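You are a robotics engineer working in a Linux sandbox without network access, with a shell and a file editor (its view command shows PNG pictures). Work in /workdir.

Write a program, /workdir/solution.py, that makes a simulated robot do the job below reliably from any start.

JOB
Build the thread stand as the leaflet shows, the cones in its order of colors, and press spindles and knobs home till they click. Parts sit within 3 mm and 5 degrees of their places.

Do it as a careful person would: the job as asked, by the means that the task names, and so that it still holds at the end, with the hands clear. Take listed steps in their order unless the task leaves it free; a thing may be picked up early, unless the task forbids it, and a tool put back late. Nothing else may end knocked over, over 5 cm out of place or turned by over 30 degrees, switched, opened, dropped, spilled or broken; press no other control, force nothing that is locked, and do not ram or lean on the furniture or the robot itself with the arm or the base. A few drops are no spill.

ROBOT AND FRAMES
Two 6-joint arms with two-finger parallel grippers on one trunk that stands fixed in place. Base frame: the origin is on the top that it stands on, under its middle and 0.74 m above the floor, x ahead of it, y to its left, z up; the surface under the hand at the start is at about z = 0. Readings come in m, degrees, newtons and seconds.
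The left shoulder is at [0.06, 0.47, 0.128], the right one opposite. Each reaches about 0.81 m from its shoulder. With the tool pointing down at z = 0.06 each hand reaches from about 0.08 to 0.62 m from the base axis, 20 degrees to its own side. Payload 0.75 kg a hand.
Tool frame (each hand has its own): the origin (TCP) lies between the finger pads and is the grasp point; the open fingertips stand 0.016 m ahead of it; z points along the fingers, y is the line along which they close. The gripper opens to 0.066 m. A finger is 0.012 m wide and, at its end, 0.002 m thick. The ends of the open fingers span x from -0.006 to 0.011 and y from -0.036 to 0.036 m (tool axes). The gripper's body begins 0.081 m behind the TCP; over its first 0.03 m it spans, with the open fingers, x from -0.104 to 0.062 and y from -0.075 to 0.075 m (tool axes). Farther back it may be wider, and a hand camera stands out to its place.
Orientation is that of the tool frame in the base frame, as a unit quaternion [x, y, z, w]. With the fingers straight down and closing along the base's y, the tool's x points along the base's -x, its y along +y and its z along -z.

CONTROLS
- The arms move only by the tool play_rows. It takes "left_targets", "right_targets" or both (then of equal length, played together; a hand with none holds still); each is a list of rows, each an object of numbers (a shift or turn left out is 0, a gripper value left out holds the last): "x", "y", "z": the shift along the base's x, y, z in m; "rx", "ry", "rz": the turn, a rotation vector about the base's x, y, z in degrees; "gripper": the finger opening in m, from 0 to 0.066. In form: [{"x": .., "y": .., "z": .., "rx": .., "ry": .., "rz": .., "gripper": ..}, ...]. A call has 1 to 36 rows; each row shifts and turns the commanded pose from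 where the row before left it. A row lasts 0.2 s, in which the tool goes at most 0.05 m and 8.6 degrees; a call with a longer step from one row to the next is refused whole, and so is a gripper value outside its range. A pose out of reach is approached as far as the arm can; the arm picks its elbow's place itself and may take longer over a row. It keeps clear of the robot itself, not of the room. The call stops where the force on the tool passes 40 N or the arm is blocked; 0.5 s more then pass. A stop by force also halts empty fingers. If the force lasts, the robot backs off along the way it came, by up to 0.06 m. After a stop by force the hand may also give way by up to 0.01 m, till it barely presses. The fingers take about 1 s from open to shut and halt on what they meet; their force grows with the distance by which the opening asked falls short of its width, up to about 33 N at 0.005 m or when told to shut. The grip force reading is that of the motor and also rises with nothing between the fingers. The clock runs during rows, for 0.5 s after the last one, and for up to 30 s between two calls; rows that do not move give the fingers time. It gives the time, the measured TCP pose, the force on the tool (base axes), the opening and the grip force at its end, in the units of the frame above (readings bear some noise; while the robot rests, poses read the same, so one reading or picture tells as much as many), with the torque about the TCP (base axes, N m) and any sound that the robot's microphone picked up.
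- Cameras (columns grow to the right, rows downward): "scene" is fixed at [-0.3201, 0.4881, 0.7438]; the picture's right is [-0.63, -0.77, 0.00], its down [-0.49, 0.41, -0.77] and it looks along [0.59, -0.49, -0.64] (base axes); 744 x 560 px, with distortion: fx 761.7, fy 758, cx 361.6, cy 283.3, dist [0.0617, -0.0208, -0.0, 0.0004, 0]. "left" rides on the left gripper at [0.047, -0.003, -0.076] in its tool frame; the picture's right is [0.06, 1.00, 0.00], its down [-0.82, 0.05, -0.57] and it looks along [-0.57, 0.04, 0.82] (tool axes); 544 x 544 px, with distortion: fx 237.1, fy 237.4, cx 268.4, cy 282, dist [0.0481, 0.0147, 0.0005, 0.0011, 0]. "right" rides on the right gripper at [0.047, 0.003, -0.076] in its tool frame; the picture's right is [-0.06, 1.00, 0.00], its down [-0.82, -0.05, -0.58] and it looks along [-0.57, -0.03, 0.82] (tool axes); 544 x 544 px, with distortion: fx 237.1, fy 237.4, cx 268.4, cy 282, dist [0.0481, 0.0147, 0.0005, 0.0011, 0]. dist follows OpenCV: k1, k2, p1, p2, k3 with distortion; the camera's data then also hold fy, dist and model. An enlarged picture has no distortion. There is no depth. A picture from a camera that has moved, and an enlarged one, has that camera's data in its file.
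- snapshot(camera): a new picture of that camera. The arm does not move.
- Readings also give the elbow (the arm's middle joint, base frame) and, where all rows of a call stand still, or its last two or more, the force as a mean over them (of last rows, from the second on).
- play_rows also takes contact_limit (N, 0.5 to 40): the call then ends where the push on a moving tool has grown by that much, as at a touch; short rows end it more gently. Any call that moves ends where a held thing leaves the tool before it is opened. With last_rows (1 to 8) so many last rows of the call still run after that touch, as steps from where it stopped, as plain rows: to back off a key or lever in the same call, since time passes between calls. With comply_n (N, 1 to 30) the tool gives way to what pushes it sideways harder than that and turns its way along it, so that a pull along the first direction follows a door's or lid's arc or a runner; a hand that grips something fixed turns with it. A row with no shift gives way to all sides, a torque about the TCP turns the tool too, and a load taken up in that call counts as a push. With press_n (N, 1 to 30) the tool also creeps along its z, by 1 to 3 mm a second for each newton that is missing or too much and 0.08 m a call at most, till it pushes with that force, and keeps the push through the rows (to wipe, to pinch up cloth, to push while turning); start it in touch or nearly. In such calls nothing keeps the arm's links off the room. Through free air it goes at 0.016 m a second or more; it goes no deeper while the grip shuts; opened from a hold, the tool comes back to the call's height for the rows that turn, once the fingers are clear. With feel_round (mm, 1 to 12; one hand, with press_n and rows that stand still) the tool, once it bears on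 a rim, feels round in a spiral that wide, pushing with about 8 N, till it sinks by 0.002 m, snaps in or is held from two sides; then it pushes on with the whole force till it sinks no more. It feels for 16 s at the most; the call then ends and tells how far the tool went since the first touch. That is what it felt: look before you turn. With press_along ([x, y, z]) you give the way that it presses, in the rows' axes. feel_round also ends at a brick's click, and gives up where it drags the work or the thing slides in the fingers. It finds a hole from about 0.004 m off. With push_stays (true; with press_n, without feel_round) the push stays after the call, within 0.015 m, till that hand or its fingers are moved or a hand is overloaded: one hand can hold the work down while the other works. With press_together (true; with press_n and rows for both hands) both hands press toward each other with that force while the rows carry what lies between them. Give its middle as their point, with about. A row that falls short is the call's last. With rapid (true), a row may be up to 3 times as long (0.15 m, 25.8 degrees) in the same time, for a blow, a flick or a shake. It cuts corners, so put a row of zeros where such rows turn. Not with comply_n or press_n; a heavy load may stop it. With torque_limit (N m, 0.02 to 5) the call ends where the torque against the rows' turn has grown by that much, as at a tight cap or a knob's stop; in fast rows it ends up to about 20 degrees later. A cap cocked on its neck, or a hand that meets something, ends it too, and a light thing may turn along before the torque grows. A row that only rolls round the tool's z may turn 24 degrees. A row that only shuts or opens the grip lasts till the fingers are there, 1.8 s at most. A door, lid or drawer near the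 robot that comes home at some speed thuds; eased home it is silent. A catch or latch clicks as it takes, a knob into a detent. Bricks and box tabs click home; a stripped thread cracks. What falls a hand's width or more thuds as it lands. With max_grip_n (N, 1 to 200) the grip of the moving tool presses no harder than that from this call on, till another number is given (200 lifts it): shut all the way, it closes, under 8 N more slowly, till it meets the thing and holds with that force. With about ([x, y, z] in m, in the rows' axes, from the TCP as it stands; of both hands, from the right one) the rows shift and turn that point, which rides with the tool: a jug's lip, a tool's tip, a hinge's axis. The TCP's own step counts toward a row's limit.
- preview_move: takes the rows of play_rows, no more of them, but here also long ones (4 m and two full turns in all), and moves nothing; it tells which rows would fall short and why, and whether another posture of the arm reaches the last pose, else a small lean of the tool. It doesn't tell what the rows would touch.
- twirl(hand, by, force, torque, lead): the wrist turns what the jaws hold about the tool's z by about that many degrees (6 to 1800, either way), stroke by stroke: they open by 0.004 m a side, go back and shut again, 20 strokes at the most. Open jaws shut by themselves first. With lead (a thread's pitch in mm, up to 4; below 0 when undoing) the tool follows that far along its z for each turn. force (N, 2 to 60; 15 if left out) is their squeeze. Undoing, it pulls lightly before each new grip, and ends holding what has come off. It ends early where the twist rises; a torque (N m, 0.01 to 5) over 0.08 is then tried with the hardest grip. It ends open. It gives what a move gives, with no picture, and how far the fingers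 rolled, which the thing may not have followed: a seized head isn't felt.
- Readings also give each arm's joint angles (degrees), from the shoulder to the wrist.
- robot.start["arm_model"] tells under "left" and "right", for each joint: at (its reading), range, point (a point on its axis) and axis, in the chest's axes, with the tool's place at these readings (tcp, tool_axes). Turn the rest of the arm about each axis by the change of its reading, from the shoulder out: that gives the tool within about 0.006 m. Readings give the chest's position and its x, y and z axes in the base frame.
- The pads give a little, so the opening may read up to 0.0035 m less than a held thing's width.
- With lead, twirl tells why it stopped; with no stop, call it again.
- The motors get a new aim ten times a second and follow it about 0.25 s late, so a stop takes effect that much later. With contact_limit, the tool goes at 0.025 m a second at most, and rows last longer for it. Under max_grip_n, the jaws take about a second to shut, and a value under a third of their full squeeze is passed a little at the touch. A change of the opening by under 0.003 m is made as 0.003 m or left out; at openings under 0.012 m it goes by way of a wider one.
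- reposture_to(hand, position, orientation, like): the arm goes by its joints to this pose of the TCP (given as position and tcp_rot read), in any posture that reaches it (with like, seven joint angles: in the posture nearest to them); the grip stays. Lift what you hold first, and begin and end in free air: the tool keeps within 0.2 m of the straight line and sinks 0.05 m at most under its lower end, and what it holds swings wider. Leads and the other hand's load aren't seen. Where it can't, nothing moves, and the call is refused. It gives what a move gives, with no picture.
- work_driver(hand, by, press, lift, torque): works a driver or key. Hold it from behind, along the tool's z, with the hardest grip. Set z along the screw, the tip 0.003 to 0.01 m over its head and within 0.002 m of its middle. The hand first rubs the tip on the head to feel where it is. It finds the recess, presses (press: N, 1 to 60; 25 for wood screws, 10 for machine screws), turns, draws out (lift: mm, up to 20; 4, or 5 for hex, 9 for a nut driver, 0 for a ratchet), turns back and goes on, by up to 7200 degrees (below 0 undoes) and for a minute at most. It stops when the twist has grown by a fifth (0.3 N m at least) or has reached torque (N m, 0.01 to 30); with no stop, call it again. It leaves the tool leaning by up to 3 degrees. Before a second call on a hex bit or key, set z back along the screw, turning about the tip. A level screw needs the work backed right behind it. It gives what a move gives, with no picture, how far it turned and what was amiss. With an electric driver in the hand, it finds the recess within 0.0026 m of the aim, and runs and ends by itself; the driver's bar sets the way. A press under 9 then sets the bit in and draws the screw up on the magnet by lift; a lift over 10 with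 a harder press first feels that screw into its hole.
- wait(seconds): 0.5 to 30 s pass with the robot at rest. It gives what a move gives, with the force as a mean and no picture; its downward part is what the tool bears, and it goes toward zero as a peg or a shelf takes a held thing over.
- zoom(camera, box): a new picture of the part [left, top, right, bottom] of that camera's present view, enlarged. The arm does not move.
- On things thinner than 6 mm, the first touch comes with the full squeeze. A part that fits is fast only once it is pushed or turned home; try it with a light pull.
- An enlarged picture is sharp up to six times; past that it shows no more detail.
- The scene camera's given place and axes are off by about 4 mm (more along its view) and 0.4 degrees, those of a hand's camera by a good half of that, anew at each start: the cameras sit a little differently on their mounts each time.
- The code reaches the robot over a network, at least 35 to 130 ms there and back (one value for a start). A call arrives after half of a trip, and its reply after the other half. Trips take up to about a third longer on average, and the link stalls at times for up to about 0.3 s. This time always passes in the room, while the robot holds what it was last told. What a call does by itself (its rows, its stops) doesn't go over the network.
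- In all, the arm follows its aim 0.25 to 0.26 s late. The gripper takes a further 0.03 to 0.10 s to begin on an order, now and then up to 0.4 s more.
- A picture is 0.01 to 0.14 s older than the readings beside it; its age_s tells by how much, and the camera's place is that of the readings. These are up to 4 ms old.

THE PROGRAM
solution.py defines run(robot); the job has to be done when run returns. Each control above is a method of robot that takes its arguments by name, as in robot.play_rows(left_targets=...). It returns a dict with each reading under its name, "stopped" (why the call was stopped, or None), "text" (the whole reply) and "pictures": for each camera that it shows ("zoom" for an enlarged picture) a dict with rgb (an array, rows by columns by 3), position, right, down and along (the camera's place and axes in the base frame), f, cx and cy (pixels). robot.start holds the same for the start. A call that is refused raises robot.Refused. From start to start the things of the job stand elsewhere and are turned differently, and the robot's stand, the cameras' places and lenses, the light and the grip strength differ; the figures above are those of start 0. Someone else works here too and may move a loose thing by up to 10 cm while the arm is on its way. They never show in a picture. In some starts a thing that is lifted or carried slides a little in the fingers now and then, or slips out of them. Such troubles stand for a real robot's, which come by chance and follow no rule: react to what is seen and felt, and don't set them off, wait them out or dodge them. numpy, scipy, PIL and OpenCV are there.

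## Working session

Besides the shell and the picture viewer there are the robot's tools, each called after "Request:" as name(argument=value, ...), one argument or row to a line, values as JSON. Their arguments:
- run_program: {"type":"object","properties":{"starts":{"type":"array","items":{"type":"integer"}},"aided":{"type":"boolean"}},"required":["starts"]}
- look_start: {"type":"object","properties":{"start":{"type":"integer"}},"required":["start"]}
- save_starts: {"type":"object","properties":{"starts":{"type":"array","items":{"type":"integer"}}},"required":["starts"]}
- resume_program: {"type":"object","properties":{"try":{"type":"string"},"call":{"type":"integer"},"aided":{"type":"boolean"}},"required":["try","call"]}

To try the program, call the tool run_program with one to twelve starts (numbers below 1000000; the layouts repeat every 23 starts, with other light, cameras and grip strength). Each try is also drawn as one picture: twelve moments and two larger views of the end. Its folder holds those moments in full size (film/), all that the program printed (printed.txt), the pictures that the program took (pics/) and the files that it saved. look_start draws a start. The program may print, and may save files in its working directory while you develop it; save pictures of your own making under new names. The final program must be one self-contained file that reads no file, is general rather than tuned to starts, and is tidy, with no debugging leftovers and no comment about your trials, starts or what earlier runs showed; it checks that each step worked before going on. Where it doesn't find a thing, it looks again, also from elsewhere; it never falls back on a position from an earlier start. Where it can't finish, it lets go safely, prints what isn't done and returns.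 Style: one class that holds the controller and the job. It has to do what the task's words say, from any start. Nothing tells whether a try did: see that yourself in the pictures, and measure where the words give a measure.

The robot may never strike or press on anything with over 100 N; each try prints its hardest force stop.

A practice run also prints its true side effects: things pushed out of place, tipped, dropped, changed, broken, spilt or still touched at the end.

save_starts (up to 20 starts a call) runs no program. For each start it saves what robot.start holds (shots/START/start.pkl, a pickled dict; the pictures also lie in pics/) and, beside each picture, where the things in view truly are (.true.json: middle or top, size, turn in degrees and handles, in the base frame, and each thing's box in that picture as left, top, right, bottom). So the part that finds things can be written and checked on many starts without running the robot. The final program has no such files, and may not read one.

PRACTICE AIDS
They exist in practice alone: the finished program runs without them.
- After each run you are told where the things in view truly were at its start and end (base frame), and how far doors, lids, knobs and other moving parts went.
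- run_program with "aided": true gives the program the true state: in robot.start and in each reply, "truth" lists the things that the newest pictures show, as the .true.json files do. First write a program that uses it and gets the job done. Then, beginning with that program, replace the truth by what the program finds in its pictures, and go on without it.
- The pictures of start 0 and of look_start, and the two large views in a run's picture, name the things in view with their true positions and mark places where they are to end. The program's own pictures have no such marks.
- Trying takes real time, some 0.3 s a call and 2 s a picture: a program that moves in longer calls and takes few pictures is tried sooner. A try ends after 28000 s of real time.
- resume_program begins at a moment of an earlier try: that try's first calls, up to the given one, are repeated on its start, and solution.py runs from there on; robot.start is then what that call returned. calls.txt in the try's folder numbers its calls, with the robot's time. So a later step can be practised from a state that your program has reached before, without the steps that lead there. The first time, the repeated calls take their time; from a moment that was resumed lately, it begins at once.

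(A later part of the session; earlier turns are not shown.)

Request:
run_program(
  starts=[0,1,2,3,4,5,6,7,8,9,10,11],
)

```text
start 0: the program ran to its end; ended at 136 s after 76 calls; force stops 0; side effects: none; picture: runs/026_start0/film.png
truly, at the start (base frame, m): thread stand base middle [0.269, 0.007, 0.011], turned -92.0 degrees; felt pad middle [0.379, -0.1, 0.005], turned 95.0 degrees; embroidery cone middle [0.373, 0.015, 0.035], turned 2.0 degrees; felt pad middle [0.424, -0.404, 0.005], turned -24.0 degrees; embroidery cone middle [0.104, 0.11, 0.035], turned 20.0 degrees; felt pad middle [0.418, -0.273, 0.005], turned 145.0 degrees; embroidery cone middle [0.393, -0.185, 0.035], turned -100.0 degrees; felt pad middle [0.02, -0.132, 0.005], turned 139.0 degrees; embroidery cone middle [0.255, -0.258, 0.035], turned 167.0 degrees; thread guide bar middle [0.449, 0.023, 0.017], turned -87.0 degrees; guide post middle [0.281, 0.314, 0.091], turned -117.0 degrees; guide post middle [0.241, 0.233, 0.091], turned -117.0 degrees; spindle middle [0.242, 0.334, 0.053], turned -117.0 degrees; spindle middle [0.222, 0.293, 0.053], turned -117.0 degrees; spindle middle [0.202, 0.253, 0.053], turned -117.0 degrees; spindle middle [0.261, 0.274, 0.053], turned -117.0 degrees
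truly, at the end (base frame, m): thread stand base middle [0.269, 0.007, 0.011], turned -92.0 degrees; felt pad middle [0.379, -0.1, 0.005], turned 95.0 degrees; embroidery cone middle [0.373, 0.015, 0.035], turned 2.0 degrees; felt pad middle [0.424, -0.404, 0.005], turned -24.0 degrees; embroidery cone middle [0.104, 0.11, 0.035], turned 20.0 degrees; felt pad middle [0.418, -0.273, 0.005], turned 145.0 degrees; embroidery cone middle [0.393, -0.185, 0.035], turned -100.0 degrees; felt pad middle [0.02, -0.132, 0.005], turned 139.0 degrees; embroidery cone middle [0.255, -0.258, 0.035], turned 167.0 degrees; thread guide bar middle [0.449, 0.023, 0.017], turned -87.0 degrees; guide post middle [0.281, 0.314, 0.091], turned -117.0 degrees; guide post middle [0.241, 0.233, 0.091], turned -117.0 degrees; spindle middle [0.202, 0.253, 0.053], turned -117.0 degrees; spindle middle [0.261, 0.274, 0.053], turned -117.0 degrees; post knob middle [0.164, 0.001, 0.01], turned -4.0 degrees; post knob middle [0.499, -0.273, 0.01], turned -18.0 degrees
rms [1.34 0.98 1.03 1.3  0.84 0.9 ] max 3.1 24 t 101.1

start 1: the program ran to its end; ended at 131 s after 76 calls; force stops 0; side effects: none; picture: runs/026_start1/film.png
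truly, at the start (base frame, m): thread stand base middle [0.262, -0.024, 0.011], turned -87.0 degrees; felt pad middle [0.4, -0.06, 0.005], turned 110.0 degrees; embroidery cone middle [0.328, -0.312, 0.035], turned 16.0 degrees; felt pad middle [0.159, -0.339, 0.005], turned 75.0 degrees; embroidery cone middle [0.309, 0.249, 0.035], turned -86.0 degrees; felt pad middle [0.445, -0.171, 0.005], turned -73.0 degrees; embroidery cone middle [0.141, -0.249, 0.035], turned -74.0 degrees; felt pad middle [0.425, -0.431, 0.005], turned 124.0 degrees; embroidery cone middle [0.122, 0.136, 0.035], turned -126.0 degrees; thread guide bar middle [0.473, 0.059, 0.017], turned -86.0 degrees; guide post middle [0.227, 0.373, 0.091], turned -85.0 degrees; guide post middle [0.235, 0.284, 0.091], turned -85.0 degrees; spindle middle [0.183, 0.369, 0.053], turned -85.0 degrees; spindle middle [0.187, 0.324, 0.053], turned -85.0 degrees; spindle middle [0.191, 0.28, 0.053], turned -85.0 degrees; spindle middle [0.231, 0.328, 0.053], turned -85.0 degrees
truly, at the end (base frame, m): thread stand base middle [0.262, -0.024, 0.011], turned -87.0 degrees; felt pad middle [0.4, -0.06, 0.005], turned 110.0 degrees; embroidery cone middle [0.328, -0.312, 0.035], turned 16.0 degrees; felt pad middle [0.159, -0.339, 0.005], turned 75.0 degrees; embroidery cone middle [0.309, 0.249, 0.035], turned -86.0 degrees; felt pad middle [0.445, -0.171, 0.005], turned -73.0 degrees; felt pad middle [0.425, -0.431, 0.005], turned 124.0 degrees; embroidery cone middle [0.122, 0.136, 0.035], turned -126.0 degrees; thread guide bar middle [0.473, 0.059, 0.017], turned -86.0 degrees; guide post middle [0.227, 0.373, 0.091], turned -85.0 degrees; guide post middle [0.235, 0.284, 0.091], turned -85.0 degrees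; spindle middle [0.183, 0.369, 0.053], turned -85.0 degrees; spindle middle [0.187, 0.324, 0.053], turned -85.0 degrees; spindle middle [0.191, 0.28, 0.053], turned -85.0 degrees; spindle middle [0.231, 0.328, 0.053], turned -85.0 degrees; post knob middle [0.112, -0.054, 0.01], turned -45.0 degrees
rms [1.04 1.09 1.   1.94 1.43 1.27] max 4.2 24 t 97.1

start 2: the program ran to its end; ended at 135 s after 76 calls; force stops 0; side effects: none; picture: runs/026_start2/film.png
truly, at the start (base frame, m): thread stand base middle [0.296, -0.018, 0.011], turned -89.0 degrees; felt pad middle [0.382, -0.292, 0.005], turned 57.0 degrees; embroidery cone middle [0.507, -0.227, 0.035], turned 78.0 degrees; felt pad middle [0.082, -0.218, 0.005], turned 67.0 degrees; embroidery cone middle [0.123, 0.105, 0.035], turned -98.0 degrees; felt pad middle [0.198, -0.353, 0.005], turned 115.0 degrees; embroidery cone middle [0.387, 0.191, 0.035], turned 109.0 degrees; felt pad middle [0.27, -0.433, 0.005], turned -153.0 degrees; embroidery cone middle [0.396, 0.303, 0.035], turned 81.0 degrees; thread guide bar middle [0.466, -0.022, 0.017], turned -92.0 degrees; guide post middle [0.319, 0.344, 0.091], turned -116.0 degrees; guide post middle [0.279, 0.263, 0.091], turned -116.0 degrees; spindle middle [0.279, 0.363, 0.053], turned -116.0 degrees; spindle middle [0.259, 0.323, 0.053], turned -116.0 degrees; spindle middle [0.239, 0.283, 0.053], turned -116.0 degrees; spindle middle [0.299, 0.303, 0.053], turned -116.0 degrees
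truly, at the end (base frame, m): thread stand base middle [0.296, -0.018, 0.011], turned -89.0 degrees; felt pad middle [0.382, -0.292, 0.005], turned 57.0 degrees; embroidery cone middle [0.507, -0.227, 0.035], turned 78.0 degrees; felt pad middle [0.082, -0.218, 0.005], turned 67.0 degrees; embroidery cone middle [0.123, 0.105, 0.035], turned -98.0 degrees; felt pad middle [0.198, -0.353, 0.005], turned 115.0 degrees; embroidery cone middle [0.387, 0.191, 0.035], turned 109.0 degrees; felt pad middle [0.27, -0.433, 0.005], turned -153.0 degrees; embroidery cone middle [0.396, 0.303, 0.035], turned 81.0 degrees; thread guide bar middle [0.466, -0.022, 0.017], turned -92.0 degrees; guide post middle [0.319, 0.344, 0.091], turned -116.0 degrees; guide post middle [0.279, 0.263, 0.091], turned -116.0 degrees; spindle middle [0.279, 0.363, 0.053], turned -116.0 degrees; spindle middle [0.259, 0.323, 0.053], turned -116.0 degrees; spindle middle [0.239, 0.283, 0.053], turned -116.0 degrees; spindle middle [0.299, 0.303, 0.053], turned -116.0 degrees
rms [0.85 0.8  0.71 0.97 0.55 0.44] max 2.1 24 t 101.3

start 3: the program ran to its end; ended at 138 s after 76 calls; force stops 0; side effects: none; picture: runs/026_start3/film.png
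truly, at the start (base frame, m): thread stand base middle [0.224, -0.05, 0.011], turned -90.0 degrees; felt pad middle [0.169, -0.354, 0.005], turned 22.0 degrees; embroidery cone middle [0.238, 0.196, 0.035], turned -63.0 degrees; felt pad middle [0.313, -0.292, 0.005], turned 52.0 degrees; embroidery cone middle [0.287, 0.268, 0.035], turned 165.0 degrees; felt pad middle [0.45, -0.412, 0.005], turned 57.0 degrees; embroidery cone middle [0.336, -0.103, 0.035], turned 165.0 degrees; felt pad middle [0.445, -0.325, 0.005], turned 121.0 degrees; embroidery cone middle [0.032, -0.091, 0.035], turned -20.0 degrees; thread guide bar middle [0.408, -0.001, 0.017], turned -97.0 degrees; guide post middle [0.127, 0.312, 0.091], turned -71.0 degrees; guide post middle [0.156, 0.227, 0.091], turned -71.0 degrees; spindle middle [0.085, 0.298, 0.053], turned -71.0 degrees; spindle middle [0.1, 0.255, 0.053], turned -71.0 degrees; spindle middle [0.114, 0.213, 0.053], turned -71.0 degrees; spindle middle [0.141, 0.269, 0.053], turned -71.0 degrees
truly, at the end (base frame, m): thread stand base middle [0.224, -0.05, 0.011], turned -90.0 degrees; felt pad middle [0.169, -0.354, 0.005], turned 22.0 degrees; embroidery cone middle [0.238, 0.196, 0.035], turned -63.0 degrees; felt pad middle [0.313, -0.292, 0.005], turned 52.0 degrees; embroidery cone middle [0.287, 0.268, 0.035], turned 165.0 degrees; felt pad middle [0.45, -0.412, 0.005], turned 57.0 degrees; embroidery cone middle [0.336, -0.103, 0.035], turned 165.0 degrees; felt pad middle [0.445, -0.325, 0.005], turned 121.0 degrees; embroidery cone middle [0.032, -0.091, 0.035], turned -20.0 degrees; thread guide bar middle [0.408, -0.001, 0.017], turned -97.0 degrees; guide post middle [0.127, 0.312, 0.091], turned -71.0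 degrees; guide post middle [0.156, 0.227, 0.091], turned -71.0 degrees; spindle middle [0.085, 0.298, 0.053], turned -71.0 degrees; spindle middle [0.1, 0.255, 0.053], turned -71.0 degrees; spindle middle [0.114, 0.213, 0.053], turned -71.0 degrees; spindle middle [0.141, 0.269, 0.053], turned -71.0 degrees
rms [1.42 0.7  1.05 2.14 0.98 0.63] max 4.5 24 t 102.7

start 4: the program ran to its end; ended at 132 s after 76 calls; force stops 0; side effects: none; picture: runs/026_start4/film.png
truly, at the start (base frame, m): thread stand base middle [0.218, -0.045, 0.011], turned -91.0 degrees; felt pad middle [0.347, -0.198, 0.005], turned -61.0 degrees; embroidery cone middle [0.578, -0.285, 0.035], turned 26.0 degrees; felt pad middle [0.1, -0.337, 0.005], turned 117.0 degrees; embroidery cone middle [0.381, 0.09, 0.035], turned -100.0 degrees; felt pad middle [0.261, -0.271, 0.005], turned 56.0 degrees; embroidery cone middle [0.458, -0.337, 0.035], turned -175.0 degrees; felt pad middle [0.28, -0.359, 0.005], turned -99.0 degrees; embroidery cone middle [0.338, 0.19, 0.035], turned -140.0 degrees; thread guide bar middle [0.462, 0.023, 0.017], turned -97.0 degrees; guide post middle [0.25, 0.288, 0.091], turned -92.0 degrees; guide post middle [0.247, 0.198, 0.091], turned -92.0 degrees; spindle middle [0.206, 0.289, 0.053], turned -92.0 degrees; spindle middle [0.204, 0.244, 0.053], turned -92.0 degrees; spindle middle [0.203, 0.199, 0.053], turned -92.0 degrees; spindle middle [0.248, 0.243, 0.053], turned -92.0 degrees
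truly, at the end (base frame, m): thread stand base middle [0.218, -0.045, 0.011], turned -91.0 degrees; felt pad middle [0.347, -0.198, 0.005], turned -61.0 degrees; embroidery cone middle [0.578, -0.285, 0.035], turned 26.0 degrees; felt pad middle [0.1, -0.337, 0.005], turned 117.0 degrees; embroidery cone middle [0.381, 0.09, 0.035], turned -100.0 degrees; felt pad middle [0.261, -0.271, 0.005], turned 56.0 degrees; felt pad middle [0.28, -0.359, 0.005], turned -99.0 degrees; embroidery cone middle [0.338, 0.19, 0.035], turned -140.0 degrees; thread guide bar middle [0.462, 0.023, 0.017], turned -97.0 degrees; guide post middle [0.25, 0.288, 0.091], turned -92.0 degrees; guide post middle [0.247, 0.198, 0.091], turned -92.0 degrees; spindle middle [0.206, 0.289, 0.053], turned -92.0 degrees; spindle middle [0.204, 0.244, 0.053], turned -92.0 degrees; spindle middle [0.203, 0.199, 0.053], turned -92.0 degrees; spindle middle [0.248, 0.243, 0.053], turned -92.0 degrees; post knob middle [0.418, -0.188, 0.01], turned 114.0 degrees
rms [0.86 0.46 0.65 0.92 0.36 0.46] max 2.7 24 t 98.7

start 5: the program ran to its end; ended at 133 s after 76 calls; force stops 0; side effects: none; picture: runs/026_start5/film.png
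truly, at the start (base frame, m): thread stand base middle [0.131, 0.048, 0.011], turned 81.0 degrees; felt pad middle [0.476, -0.26, 0.005], turned 148.0 degrees; embroidery cone middle [0.331, -0.104, 0.035], turned -105.0 degrees; felt pad middle [0.457, -0.121, 0.005], turned 127.0 degrees; embroidery cone middle [0.357, 0.12, 0.035], turned 33.0 degrees; felt pad middle [0.33, -0.02, 0.005], turned 99.0 degrees; embroidery cone middle [0.313, 0.217, 0.035], turned -75.0 degrees; felt pad middle [0.29, -0.324, 0.005], turned 25.0 degrees; embroidery cone middle [0.305, -0.211, 0.035], turned -7.0 degrees; thread guide bar middle [0.475, 0.029, 0.017], turned -92.0 degrees; guide post middle [0.281, 0.31, 0.091], turned -68.0 degrees; spindle middle [0.206, 0.377, 0.053], turned -68.0 degrees; spindle middle [0.223, 0.335, 0.053], turned -68.0 degrees; spindle middle [0.24, 0.294, 0.053], turned -68.0 degrees; spindle middle [0.264, 0.352, 0.053], turned -68.0 degrees; post knob middle [0.392, -0.229, 0.01], turned -3.0 degrees
truly, at the end (base frame, m): thread stand base middle [0.131, 0.048, 0.011], turned 81.0 degrees; felt pad middle [0.476, -0.26, 0.005], turned 148.0 degrees; embroidery cone middle [0.331, -0.104, 0.035], turned -105.0 degrees; felt pad middle [0.457, -0.121, 0.005], turned 127.0 degrees; embroidery cone middle [0.357, 0.12, 0.035], turned 33.0 degrees; felt pad middle [0.33, -0.02, 0.005], turned 99.0 degrees; embroidery cone middle [0.313, 0.217, 0.035], turned -75.0 degrees; felt pad middle [0.29, -0.324, 0.005], turned 25.0 degrees; embroidery cone middle [0.305, -0.211, 0.035], turned -7.0 degrees; thread guide bar middle [0.475, 0.029, 0.017], turned -92.0 degrees; guide post middle [0.247, 0.394, 0.091], turned -68.0 degrees; guide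 post middle [0.281, 0.31, 0.091], turned -68.0 degrees; spindle middle [0.206, 0.377, 0.053], turned -68.0 degrees; spindle middle [0.223, 0.335, 0.053], turned -68.0 degrees; spindle middle [0.24, 0.294, 0.053], turned -68.0 degrees; spindle middle [0.264, 0.352, 0.053], turned -68.0 degrees
rms [0.93 0.87 0.69 1.29 0.49 0.61] max 3.0 23 t 99.2

start 6: the program ran to its end; ended at 136 s after 76 calls; force stops 0; side effects: none; picture: runs/026_start6/film.png
truly, at the start (base frame, m): thread stand base middle [0.249, 0.077, 0.011], turned 101.0 degrees; felt pad middle [0.501, -0.204, 0.005], turned -115.0 degrees; embroidery cone middle [0.271, -0.345, 0.035], turned 35.0 degrees; felt pad middle [0.36, -0.181, 0.005], turned -172.0 degrees; embroidery cone middle [0.366, 0.324, 0.035], turned 143.0 degrees; felt pad middle [0.102, -0.211, 0.005], turned 19.0 degrees; embroidery cone middle [0.18, -0.229, 0.035], turned 100.0 degrees; embroidery cone middle [0.36, 0.184, 0.035], turned 2.0 degrees; thread guide bar middle [0.415, 0.05, 0.017], turned -90.0 degrees; guide post middle [0.114, 0.306, 0.091], turned -89.0 degrees; guide post middle [0.115, 0.216, 0.091], turned -89.0 degrees; spindle middle [0.07, 0.305, 0.053], turned -89.0 degrees; spindle middle [0.07, 0.26, 0.053], turned -89.0 degrees; spindle middle [0.071, 0.215, 0.053], turned -89.0 degrees; spindle middle [0.114, 0.261, 0.053], turned -89.0 degrees; post knob middle [0.353, -0.125, 0.01], turned 111.0 degrees
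truly, at the end (base frame, m): thread stand base middle [0.249, 0.077, 0.011], turned 101.0 degrees; felt pad middle [0.501, -0.204, 0.005], turned -115.0 degrees; embroidery cone middle [0.271, -0.345, 0.035], turned 35.0 degrees; felt pad middle [0.36, -0.181, 0.005], turned -172.0 degrees; embroidery cone middle [0.366, 0.324, 0.035], turned 143.0 degrees; felt pad middle [0.102, -0.211, 0.005], turned 19.0 degrees; felt pad middle [0.167, -0.352, 0.005], turned -96.0 degrees; embroidery cone middle [0.36, 0.184, 0.035], turned 2.0 degrees; thread guide bar middle [0.415, 0.05, 0.017], turned -90.0 degrees; guide post middle [0.114, 0.306, 0.091], turned -89.0 degrees; guide post middle [0.115, 0.216, 0.091], turned -89.0 degrees; spindle middle [0.07, 0.305, 0.053], turned -89.0 degrees; spindle middle [0.07, 0.26, 0.053], turned -89.0 degrees; spindle middle [0.071, 0.215, 0.053], turned -89.0 degrees; spindle middle [0.114, 0.261, 0.053], turned -89.0 degrees; post knob middle [0.353, -0.125, 0.01], turned 111.0 degrees
rms [0.76 0.86 0.76 1.18 0.66 0.52] max 2.4 24 t 101.2

start 7: the program ran to its end; ended at 135 s after 76 calls; force stops 0; side effects: none; picture: runs/026_start7/film.png
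truly, at the start (base frame, m): thread stand base middle [0.291, 0.007, 0.011], turned -90.0 degrees; felt pad middle [0.362, -0.373, 0.005], turned -107.0 degrees; embroidery cone middle [0.36, 0.234, 0.035], turned 42.0 degrees; felt pad middle [0.237, -0.401, 0.005], turned 87.0 degrees; embroidery cone middle [0.125, -0.076, 0.035], turned -173.0 degrees; felt pad middle [0.154, -0.151, 0.005], turned -91.0 degrees; embroidery cone middle [0.521, -0.311, 0.035], turned 13.0 degrees; felt pad middle [0.302, -0.268, 0.005], turned 96.0 degrees; embroidery cone middle [0.449, -0.211, 0.035], turned 179.0 degrees; thread guide bar middle [0.465, 0.082, 0.017], turned -94.0 degrees; guide post middle [0.193, 0.276, 0.091], turned -123.0 degrees; guide post middle [0.144, 0.2, 0.091], turned -123.0 degrees; spindle middle [0.156, 0.3, 0.053], turned -123.0 degrees; spindle middle [0.131, 0.262, 0.053], turned -123.0 degrees; spindle middle [0.107, 0.224, 0.053], turned -123.0 degrees; spindle middle [0.168, 0.238, 0.053], turned -123.0 degrees
truly, at the end (base frame, m): thread stand base middle [0.291, 0.007, 0.011], turned -90.0 degrees; felt pad middle [0.362, -0.373, 0.005], turned -107.0 degrees; embroidery cone middle [0.36, 0.234, 0.035], turned 42.0 degrees; felt pad middle [0.237, -0.401, 0.005], turned 87.0 degrees; embroidery cone middle [0.125, -0.076, 0.035], turned -173.0 degrees; felt pad middle [0.154, -0.151, 0.005], turned -91.0 degrees; embroidery cone middle [0.521, -0.311, 0.035], turned 13.0 degrees; felt pad middle [0.302, -0.268, 0.005], turned 96.0 degrees; embroidery cone middle [0.449, -0.211, 0.035], turned 179.0 degrees; thread guide bar middle [0.465, 0.082, 0.017], turned -94.0 degrees; guide post middle [0.193, 0.276, 0.091], turned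 -123.0 degrees; spindle middle [0.156, 0.3, 0.053], turned -123.0 degrees; spindle middle [0.131, 0.262, 0.053], turned -123.0 degrees; post knob middle [0.098, -0.196, 0.01], turned -6.0 degrees; post knob middle [0.382, -0.196, 0.01], turned 53.0 degrees; parts block middle [0.15, 0.25, 0.012], turned -123.0 degrees
rms [0.67 0.56 0.84 1.   0.74 0.42] max 2.4 24 t 100.1

start 8: the program ran to its end; ended at 135 s after 76 calls; force stops 0; side effects: none; picture: runs/026_start8/film.png
truly, at the start (base frame, m): thread stand base middle [0.252, 0.025, 0.011], turned -87.0 degrees; felt pad middle [0.344, -0.27, 0.005], turned -165.0 degrees; embroidery cone middle [0.106, 0.072, 0.035], turned 88.0 degrees; felt pad middle [0.504, -0.338, 0.005], turned 83.0 degrees; embroidery cone middle [0.343, 0.155, 0.035], turned -79.0 degrees; felt pad middle [0.372, 0.028, 0.005], turned -57.0 degrees; embroidery cone middle [0.459, -0.246, 0.035], turned 74.0 degrees; felt pad middle [0.431, -0.419, 0.005], turned 171.0 degrees; embroidery cone middle [0.44, 0.244, 0.035], turned -170.0 degrees; thread guide bar middle [0.47, -0.021, 0.017], turned -88.0 degrees; guide post middle [0.267, 0.389, 0.091], turned -78.0 degrees; guide post middle [0.286, 0.302, 0.091], turned -78.0 degrees; spindle middle [0.224, 0.38, 0.053], turned -78.0 degrees; spindle middle [0.233, 0.336, 0.053], turned -78.0 degrees; spindle middle [0.243, 0.292, 0.053], turned -78.0 degrees; spindle middle [0.276, 0.345, 0.053], turned -78.0 degrees
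truly, at the end (base frame, m): thread stand base middle [0.252, 0.025, 0.011], turned -87.0 degrees; felt pad middle [0.344, -0.27, 0.005], turned -165.0 degrees; embroidery cone middle [0.106, 0.072, 0.035], turned 88.0 degrees; felt pad middle [0.504, -0.338, 0.005], turned 83.0 degrees; embroidery cone middle [0.343, 0.155, 0.035], turned -79.0 degrees; felt pad middle [0.372, 0.028, 0.005], turned -57.0 degrees; embroidery cone middle [0.459, -0.246, 0.035], turned 74.0 degrees; felt pad middle [0.431, -0.419, 0.005], turned 171.0 degrees; embroidery cone middle [0.44, 0.244, 0.035], turned -170.0 degrees; thread guide bar middle [0.47, -0.021, 0.017], turned -88.0 degrees; guide post middle [0.267, 0.389, 0.091], turned -78.0 degrees; guide post middle [0.286, 0.302, 0.091], turned -78.0 degrees; spindle middle [0.224, 0.38, 0.053], turned -78.0 degrees; spindle middle [0.233, 0.336, 0.053], turned -78.0 degrees; spindle middle [0.243, 0.292, 0.053], turned -78.0 degrees; spindle middle [0.276, 0.345, 0.053], turned -78.0 degrees
rms [0.88 0.88 0.92 1.6  0.63 0.71] max 4.0 24 t 100.6

start 9: the program ran to its end; ended at 138 s after 76 calls; force stops 0; side effects: none; picture: runs/026_start9/film.png
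truly, at the start (base frame, m): thread stand base middle [0.2, 0.039, 0.011], turned -83.0 degrees; felt pad middle [0.293, -0.358, 0.005], turned 125.0 degrees; embroidery cone middle [0.445, -0.245, 0.035], turned 67.0 degrees; felt pad middle [0.21, -0.324, 0.005], turned 123.0 degrees; embroidery cone middle [0.302, 0.104, 0.035], turned -87.0 degrees; felt pad middle [0.337, -0.189, 0.005], turned -112.0 degrees; embroidery cone middle [0.095, -0.213, 0.035], turned -19.0 degrees; felt pad middle [0.068, -0.316, 0.005], turned 53.0 degrees; embroidery cone middle [0.196, -0.202, 0.035], turned -120.0 degrees; thread guide bar middle [0.387, 0.087, 0.017], turned -81.0 degrees; guide post middle [0.222, 0.367, 0.091], turned -104.0 degrees; guide post middle [0.201, 0.279, 0.091], turned -104.0 degrees; spindle middle [0.18, 0.377, 0.053], turned -104.0 degrees; spindle middle [0.169, 0.334, 0.053], turned -104.0 degrees; spindle middle [0.158, 0.29, 0.053], turned -104.0 degrees; spindle middle [0.212, 0.323, 0.053], turned -104.0 degrees
truly, at the end (base frame, m): thread stand base middle [0.2, 0.039, 0.011], turned -83.0 degrees; felt pad middle [0.293, -0.358, 0.005], turned 125.0 degrees; embroidery cone middle [0.445, -0.245, 0.035], turned 67.0 degrees; felt pad middle [0.21, -0.324, 0.005], turned 123.0 degrees; embroidery cone middle [0.302, 0.104, 0.035], turned -87.0 degrees; felt pad middle [0.337, -0.189, 0.005], turned -112.0 degrees; felt pad middle [0.068, -0.316, 0.005], turned 53.0 degrees; embroidery cone middle [0.196, -0.202, 0.035], turned -120.0 degrees; thread guide bar middle [0.387, 0.087, 0.017], turned -81.0 degrees; guide post middle [0.222, 0.367, 0.091], turned -104.0 degrees; guide post middle [0.201, 0.279, 0.091], turned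 -104.0 degrees; spindle middle [0.18, 0.377, 0.053], turned -104.0 degrees; spindle middle [0.169, 0.334, 0.053], turned -104.0 degrees; spindle middle [0.158, 0.29, 0.053], turned -104.0 degrees; spindle middle [0.212, 0.323, 0.053], turned -104.0 degrees; post knob middle [0.063, -0.067, 0.01], turned 91.0 degrees
rms [1.31 1.38 1.2  1.44 0.79 0.78] max 5.0 24 t 102.5

start 10: the program ran to its end; ended at 132 s after 76 calls; force stops 0; side effects: none; picture: runs/026_start10/film.png
truly, at the start (base frame, m): thread stand base middle [0.274, 0.0, 0.011], turned -90.0 degrees; felt pad middle [0.086, -0.077, 0.005], turned -178.0 degrees; embroidery cone middle [0.427, -0.223, 0.035], turned -54.0 degrees; felt pad middle [0.346, -0.23, 0.005], turned 27.0 degrees; embroidery cone middle [0.379, 0.067, 0.035], turned 156.0 degrees; felt pad middle [0.383, -0.138, 0.005], turned -80.0 degrees; embroidery cone middle [0.119, -0.001, 0.035], turned 53.0 degrees; felt pad middle [0.345, -0.326, 0.005], turned 108.0 degrees; embroidery cone middle [0.471, 0.257, 0.035], turned -22.0 degrees; thread guide bar middle [0.471, 0.005, 0.017], turned -93.0 degrees; guide post middle [0.201, 0.335, 0.091], turned -59.0 degrees; guide post middle [0.247, 0.258, 0.091], turned -59.0 degrees; spindle middle [0.163, 0.313, 0.053], turned -59.0 degrees; spindle middle [0.186, 0.274, 0.053], turned -59.0 degrees; spindle middle [0.209, 0.235, 0.053], turned -59.0 degrees; spindle middle [0.224, 0.297, 0.053], turned -59.0 degrees
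truly, at the end (base frame, m): thread stand base middle [0.274, 0.0, 0.011], turned -90.0 degrees; felt pad middle [0.086, -0.077, 0.005], turned -178.0 degrees; embroidery cone middle [0.427, -0.223, 0.035], turned -54.0 degrees; felt pad middle [0.346, -0.23, 0.005], turned 27.0 degrees; embroidery cone middle [0.379, 0.067, 0.035], turned 156.0 degrees; felt pad middle [0.383, -0.138, 0.005], turned -80.0 degrees; embroidery cone middle [0.119, -0.001, 0.035], turned 53.0 degrees; felt pad middle [0.345, -0.326, 0.005], turned 108.0 degrees; embroidery cone middle [0.471, 0.257, 0.035], turned -22.0 degrees; thread guide bar middle [0.471, 0.005, 0.017], turned -93.0 degrees; guide post middle [0.201, 0.335, 0.091], turned -59.0 degrees; guide post middle [0.247, 0.258, 0.091], turned -59.0 degrees; spindle middle [0.163, 0.313, 0.053], turned -59.0 degrees; spindle middle [0.186, 0.274, 0.053], turned -59.0 degrees; spindle middle [0.209, 0.235, 0.053], turned -59.0 degrees; spindle middle [0.224, 0.297, 0.053], turned -59.0 degrees
rms [0.69 0.75 0.75 0.91 0.63 0.63] max 1.9 24 t 98.7

start 11: the program ran to its end; ended at 136 s after 76 calls; force stops 0; side effects: none; picture: runs/026_start11/film.png
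truly, at the start (base frame, m): thread stand base middle [0.245, -0.002, 0.011], turned -90.0 degrees; felt pad middle [0.145, -0.122, 0.005], turned -176.0 degrees; embroidery cone middle [0.357, 0.023, 0.035], turned -89.0 degrees; felt pad middle [0.513, -0.348, 0.005], turned 0.0 degrees; embroidery cone middle [0.395, 0.159, 0.035], turned 159.0 degrees; felt pad middle [0.353, -0.124, 0.005], turned 164.0 degrees; embroidery cone middle [0.357, -0.212, 0.035], turned 62.0 degrees; felt pad middle [0.322, -0.33, 0.005], turned 10.0 degrees; embroidery cone middle [0.447, 0.313, 0.035], turned 78.0 degrees; thread guide bar middle [0.484, -0.015, 0.017], turned -91.0 degrees; guide post middle [0.225, 0.391, 0.091], turned -69.0 degrees; guide post middle [0.257, 0.307, 0.091], turned -69.0 degrees; spindle middle [0.184, 0.376, 0.053], turned -69.0 degrees; spindle middle [0.2, 0.334, 0.053], turned -69.0 degrees; spindle middle [0.216, 0.291, 0.053], turned -69.0 degrees; spindle middle [0.241, 0.349, 0.053], turned -69.0 degrees
truly, at the end (base frame, m): thread stand base middle [0.245, -0.002, 0.011], turned -90.0 degrees; embroidery cone middle [0.357, 0.023, 0.035], turned -89.0 degrees; felt pad middle [0.513, -0.348, 0.005], turned 0.0 degrees; embroidery cone middle [0.395, 0.159, 0.035], turned 159.0 degrees; felt pad middle [0.353, -0.124, 0.005], turned 164.0 degrees; embroidery cone middle [0.357, -0.212, 0.035], turned 62.0 degrees; felt pad middle [0.322, -0.33, 0.005], turned 10.0 degrees; embroidery cone middle [0.447, 0.313, 0.035], turned 78.0 degrees; thread guide bar middle [0.484, -0.015, 0.017], turned -91.0 degrees; guide post middle [0.225, 0.391, 0.091], turned -69.0 degrees; guide post middle [0.257, 0.307, 0.091], turned -69.0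 degrees; spindle middle [0.184, 0.376, 0.053], turned -69.0 degrees; spindle middle [0.2, 0.334, 0.053], turned -69.0 degrees; spindle middle [0.216, 0.291, 0.053], turned -69.0 degrees; spindle middle [0.241, 0.349, 0.053], turned -69.0 degrees; post knob middle [0.261, -0.273, 0.01], turned 18.0 degrees
rms [0.85 0.87 0.8  1.12 0.64 0.58] max 2.8 24 t 101.0
```

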